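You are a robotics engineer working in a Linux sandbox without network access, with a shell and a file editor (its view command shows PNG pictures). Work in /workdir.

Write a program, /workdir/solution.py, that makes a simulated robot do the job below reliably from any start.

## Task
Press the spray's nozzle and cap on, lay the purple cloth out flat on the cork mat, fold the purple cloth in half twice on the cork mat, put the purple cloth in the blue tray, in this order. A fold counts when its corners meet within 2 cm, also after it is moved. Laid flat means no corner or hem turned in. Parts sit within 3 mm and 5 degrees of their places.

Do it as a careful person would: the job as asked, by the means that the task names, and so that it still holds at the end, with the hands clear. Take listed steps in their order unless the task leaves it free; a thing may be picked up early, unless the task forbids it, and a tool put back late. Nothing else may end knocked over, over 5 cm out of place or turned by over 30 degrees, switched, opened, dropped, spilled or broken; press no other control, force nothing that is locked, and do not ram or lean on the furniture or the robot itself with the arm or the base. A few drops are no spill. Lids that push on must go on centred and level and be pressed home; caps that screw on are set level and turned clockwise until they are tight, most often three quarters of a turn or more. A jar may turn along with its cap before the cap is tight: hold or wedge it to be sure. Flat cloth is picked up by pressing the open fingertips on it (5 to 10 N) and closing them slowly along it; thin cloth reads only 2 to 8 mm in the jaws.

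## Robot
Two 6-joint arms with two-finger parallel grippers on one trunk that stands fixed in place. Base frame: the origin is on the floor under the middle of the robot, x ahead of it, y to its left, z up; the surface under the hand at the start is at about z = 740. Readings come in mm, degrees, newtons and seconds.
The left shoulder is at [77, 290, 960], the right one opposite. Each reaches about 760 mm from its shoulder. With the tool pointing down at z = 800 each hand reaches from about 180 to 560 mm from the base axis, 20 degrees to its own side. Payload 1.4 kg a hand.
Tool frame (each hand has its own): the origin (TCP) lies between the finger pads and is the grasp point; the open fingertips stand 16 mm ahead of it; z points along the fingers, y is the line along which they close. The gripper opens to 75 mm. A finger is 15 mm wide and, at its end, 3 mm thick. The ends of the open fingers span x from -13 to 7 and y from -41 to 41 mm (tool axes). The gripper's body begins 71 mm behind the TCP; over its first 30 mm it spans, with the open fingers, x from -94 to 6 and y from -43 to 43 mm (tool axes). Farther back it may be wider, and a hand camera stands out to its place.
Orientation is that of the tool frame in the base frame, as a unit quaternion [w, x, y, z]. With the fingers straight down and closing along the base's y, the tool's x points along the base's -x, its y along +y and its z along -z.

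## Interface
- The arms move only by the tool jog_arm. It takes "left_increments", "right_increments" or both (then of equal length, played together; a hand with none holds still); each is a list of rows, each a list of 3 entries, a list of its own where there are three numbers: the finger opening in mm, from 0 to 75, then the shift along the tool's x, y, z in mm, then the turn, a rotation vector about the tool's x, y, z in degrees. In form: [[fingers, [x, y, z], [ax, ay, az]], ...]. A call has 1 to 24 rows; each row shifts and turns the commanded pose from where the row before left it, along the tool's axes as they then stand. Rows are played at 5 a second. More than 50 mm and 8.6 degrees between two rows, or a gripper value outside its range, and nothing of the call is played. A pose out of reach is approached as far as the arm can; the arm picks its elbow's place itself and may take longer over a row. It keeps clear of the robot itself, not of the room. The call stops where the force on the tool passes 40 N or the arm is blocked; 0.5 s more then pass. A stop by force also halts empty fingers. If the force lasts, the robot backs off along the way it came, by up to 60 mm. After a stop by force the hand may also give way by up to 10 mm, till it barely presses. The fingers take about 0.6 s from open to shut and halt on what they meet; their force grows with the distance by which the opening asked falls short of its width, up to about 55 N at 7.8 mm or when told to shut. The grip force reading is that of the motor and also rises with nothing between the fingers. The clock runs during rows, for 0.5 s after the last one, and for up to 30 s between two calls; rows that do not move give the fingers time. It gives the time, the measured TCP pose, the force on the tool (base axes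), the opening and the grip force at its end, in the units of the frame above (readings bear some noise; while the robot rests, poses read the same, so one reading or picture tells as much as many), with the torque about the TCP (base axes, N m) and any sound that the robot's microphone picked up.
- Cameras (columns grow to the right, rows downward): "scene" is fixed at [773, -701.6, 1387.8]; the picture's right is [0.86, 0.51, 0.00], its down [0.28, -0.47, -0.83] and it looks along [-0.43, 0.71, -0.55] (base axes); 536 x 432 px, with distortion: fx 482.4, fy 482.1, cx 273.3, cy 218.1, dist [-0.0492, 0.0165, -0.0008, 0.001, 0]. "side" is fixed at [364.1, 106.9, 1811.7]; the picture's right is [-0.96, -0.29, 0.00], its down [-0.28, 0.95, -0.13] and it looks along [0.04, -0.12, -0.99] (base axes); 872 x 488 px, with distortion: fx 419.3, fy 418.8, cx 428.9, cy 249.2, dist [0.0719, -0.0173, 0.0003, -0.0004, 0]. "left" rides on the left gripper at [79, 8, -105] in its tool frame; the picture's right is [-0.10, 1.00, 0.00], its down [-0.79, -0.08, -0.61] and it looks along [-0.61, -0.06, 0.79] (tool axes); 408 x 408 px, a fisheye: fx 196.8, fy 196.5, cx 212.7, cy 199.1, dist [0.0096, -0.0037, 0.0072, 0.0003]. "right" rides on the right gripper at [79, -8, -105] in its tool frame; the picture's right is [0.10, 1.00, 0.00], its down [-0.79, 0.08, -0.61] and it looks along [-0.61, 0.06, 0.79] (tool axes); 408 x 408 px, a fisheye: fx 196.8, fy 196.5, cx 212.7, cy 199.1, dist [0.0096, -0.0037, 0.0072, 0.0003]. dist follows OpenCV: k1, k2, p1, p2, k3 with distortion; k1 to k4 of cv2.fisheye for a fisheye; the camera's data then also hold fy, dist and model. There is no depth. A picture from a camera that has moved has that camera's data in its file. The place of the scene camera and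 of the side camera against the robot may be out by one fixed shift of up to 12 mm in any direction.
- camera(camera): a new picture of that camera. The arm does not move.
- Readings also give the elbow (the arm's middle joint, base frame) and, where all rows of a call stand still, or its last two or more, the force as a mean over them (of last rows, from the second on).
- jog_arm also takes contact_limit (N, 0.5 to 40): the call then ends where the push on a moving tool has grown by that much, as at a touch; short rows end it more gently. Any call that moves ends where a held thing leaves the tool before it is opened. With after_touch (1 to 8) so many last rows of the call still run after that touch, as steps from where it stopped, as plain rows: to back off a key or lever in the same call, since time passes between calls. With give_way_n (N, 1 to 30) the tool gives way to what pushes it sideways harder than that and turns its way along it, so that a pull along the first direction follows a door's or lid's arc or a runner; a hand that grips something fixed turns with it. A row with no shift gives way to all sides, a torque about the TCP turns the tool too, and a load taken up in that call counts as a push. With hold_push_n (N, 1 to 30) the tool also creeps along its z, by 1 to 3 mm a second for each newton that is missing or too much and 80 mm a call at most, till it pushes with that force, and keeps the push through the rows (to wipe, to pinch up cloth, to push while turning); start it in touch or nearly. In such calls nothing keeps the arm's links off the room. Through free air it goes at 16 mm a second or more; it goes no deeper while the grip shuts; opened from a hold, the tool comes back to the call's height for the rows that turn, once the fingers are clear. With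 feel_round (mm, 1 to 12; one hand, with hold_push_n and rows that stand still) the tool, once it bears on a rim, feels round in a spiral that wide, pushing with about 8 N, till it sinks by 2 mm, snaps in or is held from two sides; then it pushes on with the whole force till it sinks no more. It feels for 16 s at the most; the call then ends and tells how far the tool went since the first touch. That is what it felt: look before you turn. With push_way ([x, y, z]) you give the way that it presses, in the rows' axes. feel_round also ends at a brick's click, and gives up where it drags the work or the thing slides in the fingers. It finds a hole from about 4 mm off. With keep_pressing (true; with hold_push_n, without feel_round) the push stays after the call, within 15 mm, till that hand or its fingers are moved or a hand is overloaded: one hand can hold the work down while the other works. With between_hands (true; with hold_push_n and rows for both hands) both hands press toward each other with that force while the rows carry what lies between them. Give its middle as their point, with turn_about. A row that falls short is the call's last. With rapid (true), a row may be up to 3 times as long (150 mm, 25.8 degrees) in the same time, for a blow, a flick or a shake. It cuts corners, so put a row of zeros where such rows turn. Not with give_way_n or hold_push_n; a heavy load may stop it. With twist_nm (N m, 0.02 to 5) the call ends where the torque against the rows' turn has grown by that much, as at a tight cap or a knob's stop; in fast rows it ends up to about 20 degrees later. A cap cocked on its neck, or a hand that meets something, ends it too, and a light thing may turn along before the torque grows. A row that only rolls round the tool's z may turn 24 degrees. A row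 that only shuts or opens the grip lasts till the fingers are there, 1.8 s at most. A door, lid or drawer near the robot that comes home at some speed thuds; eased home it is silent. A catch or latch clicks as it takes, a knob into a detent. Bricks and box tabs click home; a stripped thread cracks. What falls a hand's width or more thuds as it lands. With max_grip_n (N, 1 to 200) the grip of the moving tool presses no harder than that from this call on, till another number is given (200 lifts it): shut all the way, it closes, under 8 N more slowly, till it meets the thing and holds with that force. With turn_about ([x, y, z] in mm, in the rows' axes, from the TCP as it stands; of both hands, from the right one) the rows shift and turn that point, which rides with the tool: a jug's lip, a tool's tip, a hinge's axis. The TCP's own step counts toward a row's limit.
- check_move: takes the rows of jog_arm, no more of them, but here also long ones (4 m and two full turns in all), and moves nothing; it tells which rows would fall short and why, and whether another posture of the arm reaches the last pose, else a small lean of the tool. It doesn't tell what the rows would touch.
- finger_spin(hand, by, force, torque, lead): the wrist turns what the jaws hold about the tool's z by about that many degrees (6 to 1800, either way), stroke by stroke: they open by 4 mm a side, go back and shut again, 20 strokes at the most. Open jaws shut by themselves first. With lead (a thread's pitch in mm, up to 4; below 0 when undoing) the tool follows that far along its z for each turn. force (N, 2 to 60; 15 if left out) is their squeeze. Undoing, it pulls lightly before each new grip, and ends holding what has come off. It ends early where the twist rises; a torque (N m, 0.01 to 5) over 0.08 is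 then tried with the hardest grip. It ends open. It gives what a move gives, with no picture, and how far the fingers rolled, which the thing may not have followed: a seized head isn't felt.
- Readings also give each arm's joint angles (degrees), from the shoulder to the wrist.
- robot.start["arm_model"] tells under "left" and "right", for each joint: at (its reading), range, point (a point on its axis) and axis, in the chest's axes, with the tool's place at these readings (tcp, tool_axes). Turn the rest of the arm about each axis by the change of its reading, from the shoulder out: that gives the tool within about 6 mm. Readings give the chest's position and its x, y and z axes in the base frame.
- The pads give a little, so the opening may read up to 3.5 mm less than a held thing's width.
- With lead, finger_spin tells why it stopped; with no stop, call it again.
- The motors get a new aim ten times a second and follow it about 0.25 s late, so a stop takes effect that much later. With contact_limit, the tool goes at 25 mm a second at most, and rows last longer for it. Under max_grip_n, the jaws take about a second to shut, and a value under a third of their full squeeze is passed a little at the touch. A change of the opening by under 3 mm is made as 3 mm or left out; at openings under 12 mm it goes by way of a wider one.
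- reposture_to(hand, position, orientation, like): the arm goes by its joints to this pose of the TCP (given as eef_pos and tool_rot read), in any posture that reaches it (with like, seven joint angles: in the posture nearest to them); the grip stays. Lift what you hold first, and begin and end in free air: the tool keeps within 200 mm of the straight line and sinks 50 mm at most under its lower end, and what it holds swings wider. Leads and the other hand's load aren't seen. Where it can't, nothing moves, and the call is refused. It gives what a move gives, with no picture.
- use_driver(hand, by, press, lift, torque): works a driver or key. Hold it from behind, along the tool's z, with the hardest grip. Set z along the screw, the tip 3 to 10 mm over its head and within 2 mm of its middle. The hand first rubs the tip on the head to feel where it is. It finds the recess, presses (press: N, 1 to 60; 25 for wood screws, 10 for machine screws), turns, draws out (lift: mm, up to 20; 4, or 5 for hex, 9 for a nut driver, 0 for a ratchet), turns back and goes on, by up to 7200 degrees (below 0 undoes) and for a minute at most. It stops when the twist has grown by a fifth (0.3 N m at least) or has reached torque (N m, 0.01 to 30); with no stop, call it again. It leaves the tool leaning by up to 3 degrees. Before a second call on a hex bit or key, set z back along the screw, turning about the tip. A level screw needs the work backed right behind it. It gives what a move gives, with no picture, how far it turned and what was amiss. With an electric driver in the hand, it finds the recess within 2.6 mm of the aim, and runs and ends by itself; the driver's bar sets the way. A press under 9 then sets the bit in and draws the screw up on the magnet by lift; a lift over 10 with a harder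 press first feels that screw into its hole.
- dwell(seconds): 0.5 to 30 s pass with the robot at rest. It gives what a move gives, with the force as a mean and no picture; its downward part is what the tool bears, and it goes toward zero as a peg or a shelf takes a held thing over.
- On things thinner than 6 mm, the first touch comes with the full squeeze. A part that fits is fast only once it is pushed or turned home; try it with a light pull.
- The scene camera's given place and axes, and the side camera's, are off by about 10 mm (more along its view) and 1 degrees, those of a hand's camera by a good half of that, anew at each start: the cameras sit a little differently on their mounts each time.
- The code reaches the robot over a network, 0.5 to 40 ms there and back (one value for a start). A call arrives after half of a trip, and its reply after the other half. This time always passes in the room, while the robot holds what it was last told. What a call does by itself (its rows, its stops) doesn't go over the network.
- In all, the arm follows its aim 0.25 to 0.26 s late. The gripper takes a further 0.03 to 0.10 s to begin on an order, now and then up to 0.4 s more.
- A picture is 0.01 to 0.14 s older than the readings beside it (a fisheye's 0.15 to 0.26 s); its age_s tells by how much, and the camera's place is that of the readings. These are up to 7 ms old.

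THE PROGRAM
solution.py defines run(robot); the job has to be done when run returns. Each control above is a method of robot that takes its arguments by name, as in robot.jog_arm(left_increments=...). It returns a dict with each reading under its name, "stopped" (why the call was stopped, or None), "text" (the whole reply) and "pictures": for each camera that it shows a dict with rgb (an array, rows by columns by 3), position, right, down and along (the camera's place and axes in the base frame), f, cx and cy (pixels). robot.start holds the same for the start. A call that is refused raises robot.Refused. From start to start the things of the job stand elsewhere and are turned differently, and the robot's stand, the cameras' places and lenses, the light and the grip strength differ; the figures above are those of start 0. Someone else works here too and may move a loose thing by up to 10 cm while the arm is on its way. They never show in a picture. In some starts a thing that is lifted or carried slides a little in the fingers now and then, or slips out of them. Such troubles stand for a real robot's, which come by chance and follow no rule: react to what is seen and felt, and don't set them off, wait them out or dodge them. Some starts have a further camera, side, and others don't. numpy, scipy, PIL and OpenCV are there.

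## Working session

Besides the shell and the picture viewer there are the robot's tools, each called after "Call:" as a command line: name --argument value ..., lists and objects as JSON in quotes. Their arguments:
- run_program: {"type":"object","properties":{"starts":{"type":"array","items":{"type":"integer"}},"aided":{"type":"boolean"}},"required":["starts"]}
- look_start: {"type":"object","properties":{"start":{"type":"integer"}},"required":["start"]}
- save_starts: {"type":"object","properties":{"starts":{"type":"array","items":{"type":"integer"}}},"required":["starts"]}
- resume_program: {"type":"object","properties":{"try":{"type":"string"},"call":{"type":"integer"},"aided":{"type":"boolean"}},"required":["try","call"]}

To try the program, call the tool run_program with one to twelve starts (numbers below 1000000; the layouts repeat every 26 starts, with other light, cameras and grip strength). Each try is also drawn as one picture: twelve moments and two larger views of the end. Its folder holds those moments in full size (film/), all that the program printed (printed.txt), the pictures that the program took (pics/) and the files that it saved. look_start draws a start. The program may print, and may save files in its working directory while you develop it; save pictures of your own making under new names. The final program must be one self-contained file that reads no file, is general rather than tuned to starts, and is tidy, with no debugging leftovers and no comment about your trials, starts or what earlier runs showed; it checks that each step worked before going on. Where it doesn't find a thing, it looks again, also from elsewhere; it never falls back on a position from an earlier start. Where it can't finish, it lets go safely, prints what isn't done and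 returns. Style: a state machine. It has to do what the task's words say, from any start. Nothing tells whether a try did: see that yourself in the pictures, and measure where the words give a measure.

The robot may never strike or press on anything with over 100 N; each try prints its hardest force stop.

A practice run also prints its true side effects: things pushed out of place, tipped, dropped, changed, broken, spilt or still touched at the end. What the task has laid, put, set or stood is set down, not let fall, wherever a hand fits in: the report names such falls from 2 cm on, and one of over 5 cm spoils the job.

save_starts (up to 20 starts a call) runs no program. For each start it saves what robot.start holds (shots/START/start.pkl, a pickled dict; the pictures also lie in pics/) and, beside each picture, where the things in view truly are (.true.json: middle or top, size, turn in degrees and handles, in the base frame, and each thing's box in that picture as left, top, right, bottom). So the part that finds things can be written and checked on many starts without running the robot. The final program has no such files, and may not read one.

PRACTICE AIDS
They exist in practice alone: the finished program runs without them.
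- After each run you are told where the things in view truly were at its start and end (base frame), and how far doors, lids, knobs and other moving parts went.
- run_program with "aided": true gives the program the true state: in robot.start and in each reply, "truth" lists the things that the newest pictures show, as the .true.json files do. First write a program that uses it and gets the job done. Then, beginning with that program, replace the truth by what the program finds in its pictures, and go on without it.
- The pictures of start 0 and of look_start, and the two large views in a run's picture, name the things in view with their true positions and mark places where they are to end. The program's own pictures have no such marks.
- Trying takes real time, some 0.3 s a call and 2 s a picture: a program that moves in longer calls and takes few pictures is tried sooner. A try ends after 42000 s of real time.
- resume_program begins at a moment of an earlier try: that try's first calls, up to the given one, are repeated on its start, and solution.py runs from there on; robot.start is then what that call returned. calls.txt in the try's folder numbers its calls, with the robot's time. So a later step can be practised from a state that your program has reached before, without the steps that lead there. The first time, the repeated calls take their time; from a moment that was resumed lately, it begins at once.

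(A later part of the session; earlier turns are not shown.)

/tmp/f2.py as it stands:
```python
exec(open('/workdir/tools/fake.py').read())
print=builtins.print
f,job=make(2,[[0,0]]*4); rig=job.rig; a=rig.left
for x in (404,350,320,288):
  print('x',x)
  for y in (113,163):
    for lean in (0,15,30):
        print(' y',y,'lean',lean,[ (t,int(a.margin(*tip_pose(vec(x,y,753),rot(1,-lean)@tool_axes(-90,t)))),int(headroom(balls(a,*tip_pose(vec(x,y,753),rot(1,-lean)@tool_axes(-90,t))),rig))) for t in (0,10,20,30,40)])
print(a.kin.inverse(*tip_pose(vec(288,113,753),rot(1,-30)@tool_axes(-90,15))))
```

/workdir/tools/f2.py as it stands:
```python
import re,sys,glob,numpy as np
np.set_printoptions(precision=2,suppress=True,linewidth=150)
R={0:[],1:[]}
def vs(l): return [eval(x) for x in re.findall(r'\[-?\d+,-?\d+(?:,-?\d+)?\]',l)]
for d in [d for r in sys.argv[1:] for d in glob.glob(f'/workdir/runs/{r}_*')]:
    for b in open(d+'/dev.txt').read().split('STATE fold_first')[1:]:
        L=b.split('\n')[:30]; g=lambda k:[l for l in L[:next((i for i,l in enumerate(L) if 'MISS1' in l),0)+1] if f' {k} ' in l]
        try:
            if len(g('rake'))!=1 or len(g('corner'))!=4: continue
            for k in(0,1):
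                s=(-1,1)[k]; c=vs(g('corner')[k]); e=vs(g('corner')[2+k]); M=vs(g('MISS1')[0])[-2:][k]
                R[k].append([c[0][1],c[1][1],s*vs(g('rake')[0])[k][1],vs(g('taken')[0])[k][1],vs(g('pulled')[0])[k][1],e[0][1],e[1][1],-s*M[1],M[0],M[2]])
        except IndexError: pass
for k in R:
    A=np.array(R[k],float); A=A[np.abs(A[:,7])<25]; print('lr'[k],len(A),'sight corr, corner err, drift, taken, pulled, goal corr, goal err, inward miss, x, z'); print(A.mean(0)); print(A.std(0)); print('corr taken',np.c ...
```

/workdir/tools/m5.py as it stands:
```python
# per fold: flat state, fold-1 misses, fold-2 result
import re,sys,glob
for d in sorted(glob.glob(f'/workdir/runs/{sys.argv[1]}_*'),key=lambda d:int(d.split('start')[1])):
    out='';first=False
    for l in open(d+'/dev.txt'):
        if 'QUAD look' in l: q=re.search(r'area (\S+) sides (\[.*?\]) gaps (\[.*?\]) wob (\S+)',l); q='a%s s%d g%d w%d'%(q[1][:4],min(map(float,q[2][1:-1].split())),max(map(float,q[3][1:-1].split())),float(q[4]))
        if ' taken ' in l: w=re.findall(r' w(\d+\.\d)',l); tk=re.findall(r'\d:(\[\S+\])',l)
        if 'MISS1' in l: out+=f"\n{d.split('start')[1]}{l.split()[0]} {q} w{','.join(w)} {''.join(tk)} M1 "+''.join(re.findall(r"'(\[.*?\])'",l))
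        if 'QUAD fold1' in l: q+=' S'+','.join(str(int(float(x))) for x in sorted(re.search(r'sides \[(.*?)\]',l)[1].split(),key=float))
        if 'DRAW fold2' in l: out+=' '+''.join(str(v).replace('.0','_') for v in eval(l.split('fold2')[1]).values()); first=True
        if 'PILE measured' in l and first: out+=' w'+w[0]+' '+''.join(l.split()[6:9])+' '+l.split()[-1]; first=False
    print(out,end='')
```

```bash
cd /workdir && cat src/spray.py
```

```text
# ---------------------------------------------------------------- handling the spray's parts

HOLD = vec(2.0, 0.0, 9.0)
FINE_YAWS, FINE_TILTS = (grid.ravel() for grid in np.meshgrid(np.arange(-180.0, 180.0, 5.0), np.arange(-50.0, 58.0, 2.5)))
FINE = tool_axes(FINE_YAWS, FINE_TILTS)


def outward(arm, point):
    return heading(point - arm.kin.base)


def clash(posts, points, clear):
    """Whether points come near a post."""
    hit = np.zeros(points.shape[:-1], bool)
    for place, radius, top in posts.values():
        hit |= (norm((points - place)[..., :2]) < radius + clear) & (points[..., 2] < top + 3.0)
    return hit


def other_posts(rig, part):
    return {name: post for name, post in rig.posts.items() if name != part.name}


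def peek(arm, point, yaw, distance=170.0):
    """A close view of a point, as near as may be along a heading, past the bottle."""
    origin = arm.model.camera_mount()[0]
    options = []
    for more in (0.0, 50.0, 110.0, 180.0):
        points = point - POSTURES @ (origin + (distance + more) * vec(-0.36, 0.0, 0.93))
        cost = np.abs(wrap(YAWS - yaw)) + np.abs(TILTS - 25.0) + 0.25 * more + strain(arm, points, POSTURES, (0.0, -25.0))
        sight = point + (points + POSTURES @ origin - point) * np.linspace(0.1, 0.9, 9)[:, None, None]
        for place, radius, top in arm.rig.posts.values():
            if norm((place - point)[:2]) > radius:
                cost += 150.0 * ((norm((sight - place)[..., :2]) < radius + 16.0) & (sight[..., 2] < top + 10.0)).any(0)
        cost += 1000.0 * ((points[:, 2] - lowest_tip(POSTURES) < 820.0) | (finger_room(arm.rig.posts, points - UP * 10.0, POSTURES) < 15.0))
        options.append((cost.min(), points[cost.argmin()], POSTURES[cost.argmin()]))
    cost, *pose = min(options, key=lambda option: option[0])
    if cost > 1000.0:
        raise Failed("the hand cannot get a close view")
    glide(arm.rig, {arm: pose})
    return arm.look()


def close_in(arm, part, goal, axes, opening=None):
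    """Come straight down to a pose that goes with a part, placing the part against the hand on the way."""
    glide(arm.rig, {arm: (goal() + UP * 70.0, axes)}, None if opening is None else {arm: [opening]})
    for height in (70.0, 30.0, 0.0):
        if height < 70.0:
            arm.move(goal() + UP * height, axes, step=15.0)
        view = arm.look()
        view.origin, view.axes = arm.model.camera(arm.q)
        steep = unit(view.origin - part.centre)[2] > 0.55 or height == 70.0
        fitted = type(part)(part.centre, part.axis).fit([view], (2.5, 1.0, 0.3, 0.1), np.eye(3)[:2] if steep else [axes[:, 1], UP])
        log('      close', part.name, fitted.centre, round(fitted.agreement(view), 2), steep)
        if fitted.agreement(view) > part.least:
            part.centre, part.axis = fitted.centre, fitted.axis
        elif not height:
            raise Failed(f"the {part.name} is not where it was seen")
    return view


def across_sight(arm, part, view):
    """Two directions across a view's line of sight to a part."""
    return [arm.axes[:, 1], np.cross(arm.axes[:, 1], unit(part.centre - view.origin))]


def grasp_poses(arm, part, axes):
    """Poses that straddle a part, and what each costs. At the end of the arm's reach they take its near end."""
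    tip = at_height(part.centre, part.centre[2] - part.height + (part.hold if part.upright else 3.0))
    others = other_posts(arm.rig, part)
    middle = tip_pose(tip, axes, HOLD)[0]
    points = np.array([middle, middle + 2.0 * UP - along(outward(arm, tip)) * (3.0 if part.upright else 0.3 * part.length)])
    cost = strain(arm, points, np.array([axes, axes]), (0.0, 30.0), -2.0, others) + [[0.0], [120.0]]
    cost += 3.0 * np.maximum(np.degrees(np.arcsin(axes[:, 2, 0])) - 30.0, 0.0)
    for side in (-1.0, 1.0):
        for spot in (vec(3.0, side * (part.radius + 10.0), 14.0), vec(-3.0, side * (part.radius + 14.0), -5.0)):
            cost += 300.0 * clash(others, points + axes @ spot, 8.0)
    return points[cost.argmin(0), np.arange(len(axes))], cost.min(0)


def grasp(arm, part, axes):
    """Close the fingers on a part and lift it. The arm then knows the part's place in the tool's frame."""
    def goal():
        return grasp_poses(arm, part, axes[None])[0][0]

    endwise = abs(part.axis @ axes[:, 1])
    opening = 2.0 * part.radius + 16.0 + (part.length - part.radius) * endwise
    close_in(arm, part, lambda: goal() + UP * (part.height + 14.0), axes, opening)
    del arm.rig.posts[part.name]
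    height = arm.sink(goal(), axes, 4.0, 3.0)[1]
    view = arm.glimpse()
    part.fit([view], (0.4, 0.1), across_sight(arm, part, view))
    log('   grasp', part.centre, round(part.agreement(view), 2), arm.point - goal())
    if height > goal()[2] + 7.0 or part.agreement(view) < 0.25:
        raise Failed(f"the fingers did not come down round the {part.name}")
    for again in (True, True, False):
        arm.fingers(0.0, 4, max_grip_n=part.grip)
        view = arm.glimpse()
        if abs(arm.width + 1.5 - (part.length if endwise > 0.7 else 2.0 * part.radius)) > 4.0:
            raise Failed(f"the fingers missed the {part.name}")
        part.centre = part.centre + ((arm.point - part.centre) @ arm.axes[:, 1]) * arm.axes[:, 1]
        part.fit([view], (0.6, 0.3, 0.1), across_sight(arm, part, view)[1:])
        miss = at_height(goal() - arm.point, 0.0)
        log('   edge', miss @ axes[:, 0])
        if not again or miss @ axes[:, 0] < 3.0:
            break
        # At the pads' edge the part would spring out under a push: take it again.
        arm.fingers(opening, 3)
        arm.shift(miss + UP * 2.0)
        arm.sink(at_height(goal(), height), axes, 4.0)
    arm.held = type(part)(arm.axes.T @ (part.centre - arm.point), arm.axes.T @ part.axis)
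    arm.held.clear = part.agreement(view)
    log('   closed', arm.width, round(part.agreement(view), 2), arm.held.centre)
    arm.shift(UP * 60.0, step=15.0)


def follow_slide(arm, view):
    """Note how far the held part has slid down in the fingers. Returns whether it still sits straight in them."""
    held = arm.held
    if arm.width < 2.0 * held.radius - 5.0:
        arm.held = None
        raise Failed(f"the {held.name} slipped out of the fingers")
    part = type(held)(arm.point + arm.axes @ held.centre, arm.axes @ held.axis).fit([view], (1.5, 0.5, 0.1), [UP])
    log('      slid', arm.axes.T @ (part.centre - arm.point) - held.centre, round(part.agreement(view), 2))
    held.centre = arm.axes.T @ (part.centre - arm.point)
    return part.agreement(view) > 0.6 * held.clear


def free_spot(rig, part):
    """A handy spot for a part on the mat's right half, clear of the other parts."""
    others = other_posts(rig, part)
    spots = rig.mat.centre + np.array([(x, y, 0.0) for x in np.arange(-140.0, 141.0, 20.0) for y in np.arange(-150.0, 1.0, 25.0)])
    return spots[(norm(spots[:, :2] - [390.0, -160.0]) + 500.0 * clash(others, spots, 110.0)
                  + 500.0 * clash(others, spots, 50.0)).argmin()]


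def set_down(arm, spot, axes):
    """Put the held part on a spot of the bench and draw the hand up."""
    height = type(arm.held)(spot, axes @ arm.held.axis).height
    over_bottle(arm, spot)
    glide(arm.rig, {arm: (spot + UP * (height + 45.0) - axes @ arm.held.centre, axes)})
    follow_slide(arm, arm.glimpse())
    goal = spot + UP * height - axes @ arm.held.centre
    arm.move(goal + UP * 14.0, axes, step=12.0)
    arm.sink(goal - UP * 8.0, axes, 3.0, 2.0)
    let_go(arm)


def put_aside(arm):
    """Stand the held part on a free spot, the same way up as it is held. Returns the spot."""
    spot, turns = free_spot(arm.rig, arm.held), np.arange(-180.0, 180.0, 10.0)
    axes = rot(2, turns) @ arm.axes
    points = spot + UP * arm.held.length / 2 - axes @ arm.held.centre
    set_down(arm, spot, axes[(strain(arm, points, axes, (0.0, 50.0)) + 0.1 * np.abs(turns)).argmin()])
    return spot


def let_go(arm):
    arm.play([arm.pose] * 3, np.linspace(arm.width, min(arm.width + 20.0, OPEN), 4)[1:])
    arm.held = None
    arm.shift(UP * 50.0, step=12.0)


def turn_over(arm, part):
    """Take a part to a free spot and stand it on its open end, or else lay it so that it can be stood up next."""
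    spot = free_spot(arm.rig, part)
    points, costs = grasp_poses(arm, part, FINE)
    askew = np.degrees(np.arcsin(np.abs(FINE[:, :, 1] @ part.axis).clip(0.0, 1.0)))
    costs = costs + np.minimum(askew, 110.0 - askew) * 4.0
    point = spot + UP * (part.length / 2 + 2.0)
    places = strain(arm, np.tile(point, (len(FINE), 1)), FINE, (0.0, 50.0), posts=other_posts(arm.rig, part))
    picks, puts = np.argsort(costs)[:300], np.flatnonzero(places < 1000.0)
    after = np.einsum("pij,gj->gpi", FINE[puts], part.axis @ FINE[picks])
    standing = np.degrees(np.arccos(np.clip(-after[..., 2], -1.0, 1.0))) * 15.0 + 2000.0 * (askew[picks, None] > 8.0)
    lying = 400.0 + np.abs(after[..., 2]) * 2000.0 + np.abs(wrap(heading(after) - outward(arm, spot)))
    total = costs[picks, None] + places[puts] + np.minimum(standing, lying)
    pick, put = np.unravel_index(total.argmin(), total.shape)
    log('   turn', part.name, yt(FINE[picks[pick]]), yt(FINE[puts[put]]), total.min(), costs[picks[pick]], after[pick, put])
    if costs[picks[pick]] > 1000.0:
        raise Failed(f"the {part.name} is out of reach")
    grasp(arm, part, FINE[picks[pick]])
    set_down(arm, spot, FINE[puts[put]])
    return type(part)(spot + UP * 15.0, after[pick, put])


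def over_bottle(arm, goal):
    """Lift the hand over the bottle's height if the bottle is near its way."""
    way = arm.point + np.linspace(0.0, 1.0, 20)[:, None] * at_height(goal - arm.point, 0.0)
    if clash(arm.rig.posts, way - UP * 50.0, 70.0).any():
        arm.move(at_height(arm.aimed[0], 925.0), step=20.0)


def pressing_costs(arm, bottle, height, axes):
    """Costs of postures for pushing down on the bottle with the fingertips at a height over its foot.

    The push should pass near the wrist's soft joints, the elbow be well bent and the camera see the label."""
    points = tip_pose(bottle.foot + UP * height, axes, HOLD)[0]
    cost = strain(arm, points, axes, (0.0, 45.0), posts={"bottle": (bottle.centre, 22.0, bottle.foot[2] + 90.0)})
    _, _, wrist, hand = arm.kin.chain(arm.kin.inverse(points, axes))[:4]
    out = along(outward(arm, hand))
    cost += 0.5 * np.hypot(((points - wrist) * out).sum(-1), ((points - hand) * np.cross(UP, out)).sum(-1))
    cost += 2.0 * np.maximum(50.0 - arm.model.joints(points + UP * 25.0, axes)[:, 2], 0.0)
    cost += 2.0 * np.maximum(np.abs(wrap(heading(axes[:, :, 0]) - heading(bottle.front))) - 100.0, 0.0)
    return cost + 1000.0 * (axes[:, 2, 0] > 0.0)


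def push_on(arm, bottle):
    """Centre the held part over the bottle and push it home, trying spots round about. Returns whether it went on."""
    def over(height):
        return bottle.foot + UP * (height + held.length / 2) - axes @ held.centre

    held = arm.held
    upright = np.abs(FINE @ held.axis + UP).max(1)
    axes = FINE[(pressing_costs(arm, bottle, held.seat + held.hold, FINE) + 3000.0 * upright).argmin()]
    axes = from_rotvec(np.degrees(np.cross(UP, axes @ held.axis))) @ axes
    log('   push', yt(axes), heading(bottle.front))
    over_bottle(arm, bottle.centre)
    view = close_in(arm, bottle, lambda: over(held.entry + 18.0), axes)
    ahead, clear, way = unit(np.cross(axes[:, 1], UP)), bottle.agreement(view), 0.0
    for nudge in (0.0, 2.0, 3.5, -1.8, -3.5, 1.0):
        if not follow_slide(arm, view):
            return False
        goal = over(held.seat - 6.0) + ahead * nudge * way
        misalign(arm, held, bottle)
        _, touch, snapped = arm.sink(goal, axes, 3.5, 2.5)
        log('   touched', touch - over(held.entry)[2])
        # A touch that comes early means that the bottle is nearer to the camera than it seemed.
        way = way or np.sign(over(held.entry + 1.5)[2] - touch)
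        if not snapped:
            push, height, snapped = arm.sink(goal, axes, 18.0, 2.0, onward=True)
        if not snapped and push > 14.0 and height < max(touch - 1.5, over(held.guided)[2]):
            push, height, snapped = arm.sink(goal, axes, 29.0, 2.0, onward=True)
        log('   pushed', nudge * way, arm.force[2], arm.point[2] - touch, arm.point[2] - over(held.seat)[2], snapped)
        st('pushed', held.name, 'bottle')
        if snapped:
            return True
        arm.play([arm.pose])
        arm.shift(UP * 16.0, step=6.0)
        if Bottle(bottle.centre + UP * 6.0).fit([arm.glimpse()], (2.5, 0.8), [UP]).centre[2] > bottle.centre[2] + 7.0:
            log('   hangs')
            arm.sink(goal, axes, 30.0, 2.0)
            return True
        arm.move(over(held.entry + 24.0), axes, step=8.0)
        arm.sink(over(held.entry + 16.0), axes, 4.0, 3.0)
        view = arm.glimpse()
        if bottle.fit([view], (1.0, 0.3, 0.1)).agreement(view) < 0.5 * clear:
            raise Failed("the bottle has moved")
    return False


def press_home(arm, bottle, kind):
    """Press on a part that sits too high on the bottle with the shut fingertips."""
    def over(height):
        return tip_pose(bottle.foot + UP * (height + kind.length), axes, vec(4.0, 0.0, 15.0))[0]

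    axes = FINE[pressing_costs(arm, bottle, kind.seat + kind.length, FINE).argmin()]
    close_in(arm, bottle, lambda: over(kind.entry + 16.0), axes, 0.0)
    arm.sink(over(kind.seat - 6.0), axes, 32.0, 2.0)
    arm.play([arm.pose])
    arm.shift(UP * 50.0, step=12.0)
```

```bash
cd /workdir && cat src/parts.py; grep -h "seen\|  end\|FAILED" runs/140_start71/dev.txt | cut -c1-150 | sed -n 4,22p; for s in 64 72 59; do echo == $s; grep -h "seen \|  end \|FAILED\|STATE t\|STATE push\|thud" runs/140_start$s/dev.txt | cut -c1-120 | uniq -f1 | head -40 | tr '\n' ';' | sed 's/  */ /g' | cut -c1-2200; echo; done
```

```text
# ---------------------------------------------------------------- seeing the spray's parts

def teal(image):
    """How far green and blue stand above red, and the pixels of the label's and cap's colour."""
    red, green, blue = np.moveaxis(image, -1, 0)
    rise = np.minimum(green, blue) - red
    return rise, (rise > 0.27 * green + 0.012) & (np.abs(blue - green) < 0.6 * rise)


def black(image):
    """How dark each pixel is, and the pixels of the nozzle's colour."""
    return -0.35 * np.minimum(image[..., 0], 1.0), (image.max(-1) < 0.42) & (np.ptp(image, axis=-1) < 0.12)


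def at_pixels(image, pixels):
    pixels = pixels.astype(np.float32).reshape(-1, pixels.shape[-2], 2)
    return cv2.remap(image.astype(np.float32), pixels[..., 0], pixels[..., 1], cv2.INTER_CUBIC, borderMode=cv2.BORDER_REPLICATE)


class Cylinder:
    """A round part of one colour, fitted to its outline in any number of views."""

    solid = True

    def __init__(self, centre, axis=UP):
        self.centre, self.axis = np.array(centre, float), axis

    def contour(self, view):
        """Points on the outline, with their outward normals and lengths in the picture."""
        height = (view.origin - self.centre) @ self.axis
        eye = view.origin - self.centre - height * self.axis
        edge, half = np.arccos(self.radius / max(norm(eye), self.radius)), self.length / 2
        upper = 2 * np.pi - edge if self.solid and height > half else -edge
        lower = edge - 2 * np.pi if self.solid and height < -half else edge
        legs = [(edge, -half, edge, half), (edge, half, upper, half), (-edge, half, -edge, -half), (-edge, -half, lower, -half)]
        angle, offset = np.vstack([np.linspace(leg[:2], leg[2:], 16, endpoint=False) for leg in legs]).T[..., None]
        points = self.centre + offset * self.axis + self.radius * (
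            np.cos(angle) * unit(eye) + np.sin(angle) * np.cross(self.axis, unit(eye)))
        pixels = view.project(points)
        normals = (np.roll(pixels, -1, 0) - np.roll(pixels, 1, 0))[:, ::-1] * [0.5, -0.5]
        return points, unit(normals) * np.sign((normals * (pixels - pixels.mean(0))).sum()), norm(normals)

    def scale(self, view):
        return view.focal[0] / norm(self.centre - view.origin)

    def scores(self, view, contrast, shifts, step):
        """How well the outline lies on the colour's edge, for each shift of the part."""
        points, normals, lengths = self.contour(view)
        pixels, reach = view.project(points + shifts[:, None]), 0.8 + step * self.scale(view)
        rise = sum(at_pixels(contrast, pixels - gap * normals) - at_pixels(contrast, pixels + gap * normals)
                   for gap in (reach, 0.45 * reach))
        return np.tanh(np.maximum(rise, 0.0) / 0.5) @ lengths

    def fit(self, views, steps=(1.0, 0.3, 0.1), ways=np.eye(3)[:2]):
        """Slide the part along some ways, and turn it if it lies on its side, till its outline fits the views."""
        contrasts = [self.colour(view.image)[0] for view in views]
        grid = (np.indices([9] * len(ways)).reshape(len(ways), -1).T - 4) @ np.array(ways)
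        grid = grid[np.argsort(norm(grid))]
        for step in steps:
            turns = [0.0] if self.upright else vec(0, -1, 1, -2, 2, -3, 3) * (25.0 if step > 3.0 else 3.0 * step)
            tried = [type(self)(self.centre, rot(2, turn) @ self.axis) for turn in turns]
            scores = np.array([sum(part.scores(view, contrast, grid * step, step) for view, contrast in zip(views, contrasts))
                               for part in tried])
            turn, shift = np.unravel_index(scores.argmax(), scores.shape)
            self.centre, self.axis, self.score = self.centre + grid[shift] * step, tried[turn].axis, scores.max()
        return self

    def agreement(self, view):
        """The share of the outline that has the part's colour inside it and an edge on it."""
        points, normals, lengths = self.contour(view)
        contrast, mask = self.colour(view.image)
        pixels, gap = view.project(points), 1.0 + 0.8 * self.scale(view)
        inside, outside = pixels - gap * normals, pixels + gap * normals
        good = (at_pixels(contrast, inside) - at_pixels(contrast, outside) > 0.045) & (at_pixels(mask, inside - 0.5 * gap * normals) > 0.5)
        return float((good & view.shows(pixels))[0] @ lengths / lengths.sum())

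    @property
    def upright(self):
        return abs(self.axis[2]) > 0.7

    @property
    def height(self):
        """The middle's height over what the part rests on."""
        return self.length / 2 if self.upright else self.radius

    @property
    def post(self):
        radius = self.radius if self.upright else np.hypot(self.radius, self.length / 2)
        return self.centre, radius, self.centre[2] + self.height

    @classmethod
    def rested(cls, views, mat, place, steps):
        """The part near a place on the bench, standing or lying, whichever fits the views better."""
        parts = [cls(place, axis) for axis in cls.attitudes]
        for part in parts:
            for some in (steps[:2], steps[2:]):
                part.centre[2] = mat.ground(part.centre) + part.height
                part.fit(views, some)
        return max(parts, key=lambda part: part.score * (cls.favour if part.upright else 1.0))

    @classmethod
    def find(cls, views, mat, others=()):
        """The best fit among the patches of the part's colour and size on the bench, or None."""
        found, tried = [], []
        for view in views:
            _, _, stats, middles = cv2.connectedComponentsWithStats(cls.colour(view.image)[1].astype(np.uint8))
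            for area, middle in zip(stats[1:, 4], middles[1:]):
                seed = cls(view.on_plane(middle, TABLE_Z + cls(np.zeros(3)).height))
                size = area / seed.scale(view) ** 2 / (2.0 * cls.radius * cls.length)
                if (0.1 < size < 2.5 and area > 12 and mat.near(seed.centre)
                        and all(norm(seed.centre - place) > cls.radius for place in tried)):
                    tried.append(seed.centre)
                    found.append(cls.rested(views, mat, seed.centre, (cls.radius / 3.2, 2.0, 1.0, 0.5)))
        found = [part for part in found if all(norm((part.centre - other.centre)[:2]) > 0.9 * (cls.radius + other.radius) for other in others)]
        support = [np.sort([part.agreement(view) for view in views])[-2:].mean() for part in found]
        log('   find', cls.__name__, [(p.centre.round(1).tolist(), round(float(s), 2)) for p, s in zip(found, support)])
        return found[int(np.argmax(support))] if found and max(support) > cls.enough else None


class Bottle(Cylinder):
    """The bottle, known by its label."""

    name, radius, length, height, enough, least = "bottle", 21.2, 60.5, 43.5, 0.29, 0.15
    colour, attitudes, favour, solid = staticmethod(teal), [UP], 1.0, False

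    @property
    def foot(self):
        return self.centre - UP * self.height

    @property
    def post(self):
        return self.centre, self.radius + 1.0, self.foot[2] + 132.0

    def orient(self, views):
        """Find the way that the label faces. It goes two thirds of the way round."""
        normals = along(np.arange(0.0, 360.0, 10.0))
        points = self.centre + normals * self.radius + UP * np.linspace(-26.0, 26.0, 7)[:, None, None]
        votes, seen = 0.0, 0.0
        for view in views:
            facing = np.maximum(normals @ unit(view.origin - self.centre), 0.0) * view.shows(view.project(self.centre))
            votes = votes + facing * (np.minimum(2.0 * at_pixels(teal(view.image)[1], view.project(points)).mean(0), 1.0) - 0.5)
            seen = seen + facing
        matches = np.tanh(4.0 * (normals @ normals.T + 0.47)) @ (votes / (seen + 0.2))
        self.front = unit(np.exp(2.0 * (matches - matches.max())) @ normals)


class Fitting(Cylinder):
    """A part that is pushed on the bottle. Once it is oriented, its axis points out of its open end.

    Heights of its rim on the bottle: near the top (entry), surely on its way (guided) and home (seat).
    The fingertips take it at a height (hold) over its rim."""

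    attitudes = [-UP, along(0.0)]

    def orient(self, views):
        """Tell the open end by the shade inside its rim. Returns whether a view showed an end well enough."""
        votes = 0.0
        for view in views:
            eye = unit(view.origin - self.centre)
            facing, near = eye @ self.axis, unit(eye - (eye @ self.axis) * self.axis)
            if abs(facing) * self.scale(view) * self.bore > 0.9 + self.bore / 6 and self.agreement(view) > 0.7:
                face = self.centre + np.sign(facing) * self.axis * self.length / 2
                ring = along(np.arange(0.0, 360.0, 30.0))[:, :2] @ [near, np.cross(self.axis, near)]
                shade, light = (np.median(at_pixels(view.image[..., 1], view.project(face + radius * ring)))
                                for radius in (0.4 * self.bore, self.rim))
                votes += np.sign(facing) * np.clip(0.7 - shade / light, -0.2, 0.2)
                log('      end', round(facing, 2), round(self.scale(view), 2), round(shade / light, 2))
        self.axis = self.axis * (-1.0 if votes < 0.0 else 1.0)
        return abs(votes) > 0.12 or (self.upright and votes == 0.0)


class Nozzle(Fitting):
    name, radius, length, bore, rim, enough, least, favour = "nozzle", 7.0, 16.0, 2.5, 4.5, 0.6, 0.35, 1.08
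    entry, guided, seat, hold, grip = 112.0, 109.0, 106.3, 3.5, 55.0
    colour = staticmethod(black)


class Cap(Fitting):
    name, radius, length, bore, rim, enough, least, favour = "cap", 13.0, 36.0, 12.0, 11.6, 0.65, 0.4, 1.0
    entry, guided, seat, hold, grip = 116.0, 101.0, 92.0, 16.0, 30.0
    colour = staticmethod(teal)
[281] FAILED the part did not go on the bottle
[298]     seen [('nozzle', [396.1, -161.1, 751.0], 94.0, 180)]
[298]       end -0.8 0.9 0.21
[298]       end -0.81 0.9 0.23
[338]     seen [('nozzle', [393.1, -164.1, 750.0], 55.0, 88)]
[338]       end -0.67 0.87 0.64
[341]     seen [('nozzle', [393.1, -164.1, 750.0], 55.0, 88)]
[341]       end -0.67 0.87 0.64
[341]       end -0.7 0.86 0.77
[344]     seen [('nozzle', [393.1, -164.1, 750.0], 55.0, 88)]
[344]       end -0.67 0.87 0.63
[344]       end -0.7 0.86 0.78
[348]     seen [('nozzle', [393.1, -164.1, 750.0], 55.0, 88)]
[348]       end -0.67 0.87 0.68
[348]       end -0.7 0.86 0.74
[348] FAILED the nozzle's open end is not to be seen
[365]     seen [('nozzle', [393.1, -164.1, 750.0], 55.0, 88)]
[368]     seen [('nozzle', [393.1, -164.1, 750.0], 55.0, 88)]
[371]     seen [('nozzle', [393.1, -164.1, 750.0], 55.0, 88)]
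== 64
[63] seen [('nozzle', [702.9, -254.2, 748.0], -175.0, 0)];[63] end -0.61 0.89 0.84;[63] STATE take_part 78.8;[90] TEXT heard: thud;[92] FAILED the nozzle slipped out of the fingers;[110] seen [('nozzle', [720.2, -223.4, 748.0], -167.0, 0)];[110] STATE take_part 135.3;[155] seen [('nozzle', [399.1, -127.4, 751.0], -165.0, 0)];[155] end -0.68 0.89 0.95;[155] end -0.68 0.88 1.02;[155] STATE take_part 189.2;[178] STATE push_part 212.4;[188] FAILED the nozzle slipped out of the fingers;[206] seen [('nozzle', [403.1, -124.5, 751.0], -164.0, 0)];[206] end -0.68 0.9 1.01;[206] end -0.69 0.9 1.04;[206] STATE take_part 245.7;[229] STATE push_part 268.1;[262] end [('nozzle', [425.8, -268.7, 854.0], -139.0, 0), ('bottle', [425.8, -268.7, 797.0], 59.0, 0)];[278] seen [('cap', [575.2, -223.0, 753.0], 137.0, 90)];[278] end -0.7 0.88 0.54;[278] STATE turn_part 322.9;[333] seen [('cap', [396.1, -128.4, 756.0], -74.0, 90)];[333] end -0.67 0.88 0.97;[333] end -0.52 0.89 0.82;[333] STATE turn_part 384.2;[378] seen [('cap', [397.1, -128.4, 761.0], 85.0, 0)];[378] end -0.68 0.9 1.06;[378] end -0.68 0.9 1.02;[378] STATE take_part 436.1;[405] STATE push_part 462.4;[444] end [('cap', [425.8, -268.7, 850.0], 109.0, 0), ('bottle', [425.8, -268.7, 797.0], 59.0, 0)];[577] STATE take_end 707.1;[798] STATE take_end 1050.2;

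== 72
[63] seen [('nozzle', [278.9, -297.2, 748.0], 18.0, 0)];[63] end -0.9 0.89 1.05;[63] end -0.93 0.89 1.05;[63] STATE take_part 81.2;[86] STATE push_part 102.5;[96] FAILED the nozzle slipped out of the fingers;[114] seen [('nozzle', [286.9, -298.3, 748.0], 15.0, 0)];[114] end -0.85 0.9 1.01;[114] end -0.9 0.89 1.03;[114] STATE take_part 139.7;[123] FAILED the nozzle is not where it was seen;[140] seen [('nozzle', [328.8, -369.3, 748.0], 9.0, 0)];[140] end -0.81 0.89 1.08;[140] end -0.86 0.91 1.02;[140] STATE take_part 173.8;[163] STATE push_part 195.3;[194] end [('nozzle', [487.0, -231.6, 855.0], 53.0, 1), ('bottle', [487.0, -231.6, 797.0], 52.0, 0)];[210] seen [('cap', [317.0, -249.3, 753.0], 170.0, 90)];[210] end -0.56 0.9 0.69;[210] end -0.34 0.89 0.52;[210] STATE turn_part 248.6;[252] seen [('cap', [395.2, -102.4, 761.0], 129.0, 0)];[252] end -0.68 0.92 1.03;[252] end -0.67 0.89 0.97;[252] STATE take_part 294.0;[279] STATE push_part 320.1;[289] FAILED the cap slipped out of the fingers;[307] seen [('cap', [426.3, -85.5, 756.0], 118.0, 90)];[307] end -0.6 0.91 0.39;[307] end -0.56 0.9 0.48;[307] STATE turn_part 347.3;[338] FAILED the cap slipped out of the fingers;[356] seen [('cap', [365.3, -101.4, 756.0], 95.0, 90)];[356] end -0.66 0.9 0.88;[356] end -0.35 0.89 0.95;[356] STATE turn_part 399.4;[400] seen [('cap', [398.2, -114.4, 761.0], -150.0, 0)];[400] end -0.68 0.91 1.05;[400] end -0.69 0.91 1.0;[400] STATE take_part 449.4;

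== 59
[63] seen [('nozzle', [680.6, -193.5, 748.0], -71.0, 0)];[63] end -0.62 0.89 0.62;[66] seen [('nozzle', [680.6, -193.5, 748.0], -71.0, 0)];[66] end -0.62 0.89 0.61;[66] end -0.63 0.88 0.62;[66] STATE turn_part 81.5;[107] seen [('nozzle', [403.3, -127.6, 750.0], 11.0, 88)];[110] end 0.69 0.88 0.24;[110] STATE turn_part 132.5;[132] FAILED the fingers missed the nozzle;[150] seen [('nozzle', [404.3, -127.6, 750.0], 12.0, 88)];[153] end 0.71 0.89 0.24;[153] STATE turn_part 185.2;[162] FAILED the nozzle is not where it was seen;[179] seen [('nozzle', [327.8, -83.8, 750.0], -153.0, 88)];[182] end 0.73 0.9 0.1;[182] STATE turn_part 222.7;[205] FAILED the fingers missed the nozzle;[223] seen [('nozzle', [327.7, -85.8, 750.0], -156.0, 88)];[226] end 0.72 0.89 0.22;[226] STATE turn_part 277.2;[270] seen [('nozzle', [399.3, -123.6, 751.0], 107.0, 0)];[270] end -0.7 0.88 0.9;[270] end -0.7 0.87 0.91;[270] STATE take_part 327.1;[294] STATE push_part 350.7;[328] end [('nozzle', [503.5, -301.7, 854.0], 76.0, 1), ('bottle', [503.5, -301.7, 797.0], -23.0, 0)];[344] seen [('cap', [386.8, -267.5, 753.0], 121.0, 90)];[344] end -0.64 0.88 0.19;[344] STATE turn_part 406.3;[386] seen [('cap', [394.0, -155.5, 761.0], -103.0, 0)];[386] end -0.69 0.92 1.08;[386] end -0.71 0.93 1.01;[386] STATE take_part 456.6;[414] STATE push_part 484.1;[457] end [('cap', [503.5, -301.7, 850.0], -88.0, 0), ('bottle', [503.5, -301.7, 797.0], -22.0, 0)];[646] STATE take_end 821.3;[949] STATE take_end 1316.1;[1331] STATE take_end 1955.5;
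```

```bash
cd /workdir && python3 tools/m5.py 140 | cut -c1-170; tools/py tools/f2.py 140 | tail -12 | cut -c1-200; python3 tools/line.py 140_ | cut -c1-330
```

```text
54[558] a0.97 s289 g10 w7 S150,151,294,299 w1.8,1.8 [-2,1,15][-5,-8,-5] M1 [-7,5,-1][13,-2,-3]
54[1076] a0.97 s286 g5 w7 S161,163,286,302 w1.8,2.1 [-1,-1,-1][-2,-16,11] M1 [-14,16,-2][-35,-6,6]
54[1165] a0.98 s292 g8 w6 S144,155,298,301 w1.8,1.8 [-1,-9,8][-3,-19,6] M1 [-29,9,-3][-2,3,-16]
56[578] a0.97 s289 g18 w13 S144,150,297,298 w2.0,1.8 [-2,-6,9][-1,-6,0] M1 [1,-2,-2][13,-8,-8]
59[646] a0.99 s292 g5 w3 S141,151,297,300 w2.0,1.6 [-1,-2,0][-1,-3,-1] M1 [0,5,0][1,-9,-11]
59[858] a0.97 s282 g10 w8 S131,137,290,299 w2.0,1.6 [-1,-11,7][-2,-8,19] M1 [-12,12,-23][70,-3,4]
59[949] a0.99 s292 g13 w9 S158,158,285,301 w2.0,2.0 [-1,-2,1][-1,-17,8] M1 [-13,24,-3][-23,-3,-6]
59[1331] a0.98 s289 g8 w9 S146,148,296,301 w1.6,1.6 [-1,-8,11][-2,0,16] M1 [-8,12,-10][6,-3,-14]
60[492] a0.99 s291 g6 w4 S131,139,290,301 w1.9,1.9 [0,-5,-1][0,-6,2] M1 [-4,15,-10][7,1,-5]
60[644] a0.96 s287 g10 w7 S147,155,292,299 w1.5,1.9 [0,-13,-1][-1,-5,1] M1 [-19,15,-7][-6,-9,-4]
60[866] a0.94 s284 g15 w12 S124,125,290,300 w2.2,2.2 [-1,-12,-1][-1,-15,2] M1 [29,18,1][21,7,-8]
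60[1028] a0.98 s288 g18 w13 S134,141,297,301 w2.2,1.9 [0,-5,4][0,-6,4] M1 [-34,-5,-2][12,-4,-7]
60[1253] a0.98 s287 g20 w14 S143,144,290,303 w1.9,2.2 [-2,-17,10][0,6,0] M1 [-26,9,8][15,-13,-12]
61[405] a0.98 s289 g11 w8 S146,150,295,298 w8.5,2.0 [-4,-12,3][-1,-2,0] M1 [8,5,-10][17,-6,-12]
61[715] a0.99 s290 g11 w9 S144,148,290,299 w1.7,2.2 [-2,-2,2][-1,-17,7] M1 [0,15,-13][0,-1,-2]
61[916] a0.99 s290 g7 w5 S146,148,294,298 w1.5,1.8 [-1,-6,11][-1,-3,4] M1 [7,4,-7][-6,-2,1]
61[1083] a0.95 s279 g12 w8 S146,150,290,300 w1.5,8.3 [-1,-10,14][-4,-11,11] M1 [5,-1,-9][-1,4,-10]
61[1287] a0.97 s286 g7 w5 S145,149,294,299 w1.5,2.0 [-2,-13,12][-1,-4,10] M1 [2,2,1][17,6,0]
64[577] a0.98 s287 g6 w6 S146,146,297,299 w1.5,1.5 [-1,-13,-1][-1,-9,9] M1 [1,6,3][11,10,-1]
64[798] a0.97 s289 g12 w9 S146,148,293,297 w1.2,1.8 [-1,-12,-1][-1,-18,15] M1 [-13,13,-7][3,8,1]
64[1050] a0.94 s284 g13 w9 S135,142,286,291 w2.1,1.8 [-2,-16,11][-2,0,3] M1 [-20,6,-1][18,-6,-5]
64[1122] a0.95 s281 g10 w7 S157,158,275,307 w1.8,2.4 [0,-17,8][-2,-1,-1] M1 [-23,8,-7][-23,-16,-25]
64[1212] a0.95 s278 g14 w12 S138,140,288,298 w1.8,1.8 [-2,-4,13][-2,0,3] M1 [-8,19,6][1,-14,-7]
64[1370] a0.96 s288 g10 w10 S131,136,295,295 w1.5,1.8 [-2,-11,10][-2,-15,12] M1 [4,6,-12][8,10,6]
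66[481] a0.96 s287 g11 w8 S143,147,297,297 w2.0,1.7 [-2,-14,12][0,2,15] M1 [-7,9,-13][4,4,-4]
66[595] a0.97 s290 g8 w7 S133,140,289,298 w2.0,2.0 [-1,-9,10][-1,-12,8] M1 [9,1,-7][0,1,-2]
66[924] a0.97 s285 g8 w6 S146,147,291,299 w1.8,1.7 [-1,-6,-1][-1,0,3] M1 [0,5,-5][6,-11,-8]
72[601] a0.98 s286 g7 w5 S151,166,286,303 w1.2,2.2 [-1,-5,4][-2,-4,-3] M1 [-31,13,-2][-7,-12,-7]
72[780] a0.96 s288 g9 w6 S146,146,294,298 w1.6,1.6 [-1,-11,8][-1,-3,1] M1 [-8,2,1][17,-5,-6]
72[1086] a0.95 s278 g10 w8 S150,152,290,296 w1.9,2.2 [-1,2,15][-2,-13,0] M1 [-34,11,0][-7,4,-15]
72[1154] a0.95 s278 g10 w8 S150,152,290,296 S145,164,283,301 w1.9 [-32,20,-9][-7,-16,23] M1 [-47,14,0][-9,6,-14]
72[1258] a0.96 s287 g8 w5 S132,132,294,298 w2.2,1.6 [-1,-12,0][0,-2,1] M1 [25,6,-7][16,-6,-5]
72[1347] a0.96 s282 g11 w9 S143,165,285,299 w1.6,2.2 [8,-15,4][-1,-14,0] M1 [-35,9,2][-5,1,-16]
74[491] a0.99 s290 g9 w6 S147,150,294,300 w1.9,1.8 [-1,0,12][0,-12,0] M1 [2,10,-3][4,3,0]
76[601] a0.96 s288 g11 w8 S145,146,290,300 w1.6,2.0 [-1,-10,19][-1,-14,11] M1 [-6,4,3][-20,-11,-1]
76[824] a0.98 s291 g7 w5 S145,148,294,298 w1.6,1.6 [-1,-14,12][-2,-1,3] M1 [-2,5,-5][8,-12,-11]
76[1126] a0.96 s283 g13 w11 S141,150,277,302 w2.0,2.0 [-1,-18,8][-1,-6,5] M1 [10,-1,-1][-1,1,-5]
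l 31 sight corr, corner err, drift, taken, pulled, goal corr, goal err, inward miss, x, z
[ 4.    0.   -0.68 -9.13 -9.48  7.39 -0.94  8.68 -6.13 -4.06]
[ 4.25  2.69  1.38  5.39  5.36  9.96  1.61  5.93 15.32  6.32]
corr taken [ 0.06  0.53  0.08  1.    0.99 -0.16 -0.22  0.4  -0.13 -0.02]
corr miss [-0.03  0.49  0.15  0.4   0.39 -0.04 -0.13  1.   -0.28  0.01]
r 31 sight corr, corner err, drift, taken, pulled, goal corr, goal err, inward miss, x, z
[ 3.71  1.39 -0.65 -7.74 -8.29  3.55  0.77  2.03  4.58 -5.23]
[ 3.29  5.42  1.15  6.84  6.84  8.53  3.21  6.89 17.27  5.98]
corr taken [-0.18  0.64  0.21  1.    0.99 -0.32 -0.3   0.54  0.34 -0.21]
corr miss [-0.18  0.51  0.1   0.54  0.52 -0.12 -0.3   1.   -0.1  -0.21]
140/54 !_not_where_it_was_seen 32 F 25 R< 29 R> 77 R !_(it_left_the_fingers) 37 p> 45 R< 97 |715s M1[-7,5,-1][13,-2,-3] M2:26 F 41 R> 40 p> 36 p> 33 F 37 R< 38 p< 36 p> 89 R< 93 R> 97 p !_did_not_get_the_cloth 96 R> 98 R< 96 p> 95 R< 96 |1620s M1[-14,16,-2][-35,-6,6] p> 94 R< 99 |1765s M1[-29,9,-3][-2,3,-16] M2:211 F 32 R< 54 R>
140/56 26 F 44 R< 57 R> 96 R< 93 R> 94 p< 89 R> 97 |739s M1[1,-2,-2][13,-8,-8] M2:25 F 37 R> 94 R< 88 R> 93 p< 84 R> 92 R !_now_the_measured_one) 34 p> 36 p< 67 R> 91 p< 36 F 43 R !_now_the_measured_one) 29 p< 38 p> 46 p< 77 R> 83 R< 81 R> 85 p !_now_the_measured_one) 47 p< 50 F 27
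140/59 !gers_missed_the_nozzle !_not_where_it_was_seen !gers_missed_the_nozzle 28 F 30 R> 40 R< 77 p> 98 |768s M1[0,5,0][1,-9,-11] M2:26 F 34 R> 47 R> 56 R< 59 p> 96 |1133s M1[-12,12,-23][70,-3,4] p> 83 R< 97 |1277s M1[-13,24,-3][-23,-3,-6] M2:45 F 28 R> 31 p< 50 R> 52 p< 62 p> 80 p> 72 R> 79 R< 97 p> 97 |1916s M1[-8,12,-10][6,-
140/60 !_not_where_it_was_seen 30 F 34 R< 40 p> 68 R< 98 |596s M1[-4,15,-10][7,1,-5] p> 87 R !_now_the_measured_one) 38 p< 71 R> 97 |865s M1[-19,15,-7][-6,-9,-4] M2:256 F 36 R> 89 R< 93 R> 93 R< 94 |1207s M1[29,18,1][21,7,-8] p> 82 R< 97 R> 94 R< 98 |1457s M1[-34,-5,-2][12,-4,-7] p> 97 R< 97 R> 95 R< 96 R> 94 R< 98 |1837s M1[-26
140/61 26 F 31 R< 47 R> 88 R< 98 |489s M1[8,5,-10][17,-6,-12] M2:32 F 41 R> 44 p< 46 p> 50 p< 53 p> 58 R< 89 R> 98 |1015s M1[0,15,-13][0,-1,-2] M2:16 M2:13 T20 DONE F 51 R< 69 R> 99 |1306s M1[7,4,-7][-6,-2,1] M2:17 M2:17 F 40 R< 71 R> 96 |1557s M1[5,-1,-9][-1,4,-10] M2:16 M2:14 T13 DONE F 34 R> 63 R< 97 |1864s M1[2,2,1][17,6,0] 
140/63 !ped_out_of_the_fingers !_end_is_not_to_be_seen !_end_is_not_to_be_seen !_end_is_not_to_be_seen !_end_is_not_to_be_seen !_end_is_not_to_be_seen !_end_is_not_to_be_seen !_end_is_not_to_be_seen !_end_is_not_to_be_seen
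140/64 !ped_out_of_the_fingers !ped_out_of_the_fingers 30 F 32 R< 39 R> 98 |666s M1[1,6,3][11,10,-1] M2:37 F 40 R> 55 R< 71 R> 96 R< 98 |1009s M1[-13,13,-7][3,8,1] M2:142 M2:142 F 46 R> 48 p< 51 p> 84 R< 95 |1410s M1[-20,6,-1][18,-6,-5] p> 96 |1505s M1[-23,8,-7][-23,-16,-25] p> 87 R< 96 |1668s M1[-8,19,6][1,-14,-7] p> 49 R> 74 R
140/66 !_not_where_it_was_seen 26 F 31 R> 59 R< 93 R> 97 |579s M1[-7,9,-13][4,4,-4] M2:25 F 38 R> 96 |748s M1[9,1,-7][0,1,-2] p> 46 R> 84 R !cloth_left_the_fingers 46 p> 51 p< 79 R< 91 p< 92 R> 91 R< 97 |1305s M1[0,5,-5][6,-11,-8] M2:23 M2:18 F 38 R> 46 R< 50 p> 77 R !_now_the_measured_one) 30 p> 71 R< 98 |1785s !_now_the_measur
140/71 !d_not_go_on_the_bottle !_end_is_not_to_be_seen !_end_is_not_to_be_seen !_end_is_not_to_be_seen !_end_is_not_to_be_seen !_end_is_not_to_be_seen !_end_is_not_to_be_seen !_end_is_not_to_be_seen !_end_is_not_to_be_seen
140/72 !ped_out_of_the_fingers !_not_where_it_was_seen !ped_out_of_the_fingers !ped_out_of_the_fingers 29 F 33 R< 78 R> 98 |676s M1[-31,13,-2][-7,-12,-7] p> 43 R< 51 R> 47 p< 62 R> 97 |972s M1[-8,2,1][17,-5,-6] M2:22 M2:23 T21 F 35 R< 34 p> 35 p< 30 p> 48 R< 93 |1446s M1[-34,11,0][-7,4,-15] !id_not_get_both_layers M1[-47,14,0][-
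140/74 !_not_where_it_was_seen 28 F 36 R< 42 p> 70 R< 98 |602s M1[2,10,-3][4,3,0] M2:34 F 39 R> 44 p< 48 p> 42 p< 48 p> 81 R< 85 R> 94 p< 32 F 42 R< 48 p> 85 R< 81 p !_(it_left_the_fingers) 40 p> 44 p> 41 F 25 R< 41 R< 40 p> 35 p< 30 p> 63 R< 80 R<
140/76 !_not_where_it_was_seen 25 F 32 R< 48 R> 47 p> 81 R< 86 R> 86 p !_did_not_get_the_cloth 81 R< 98 |796s M1[-6,4,3][-20,-11,-1] M2:30 M2:29 T21 DONE F 26 R< 77 p> 81 R< 99 |1141s M1[-2,5,-5][8,-12,-11] M2:20 M2:18 T23 DONE F 32 R< 32 p> 41 p< 67 p> 80 R< 95 |1639s M1[10,-1,-1][-1,1,-5] p> 50 R< 95 R> 93 R< 92 p< 85 R> 92
```

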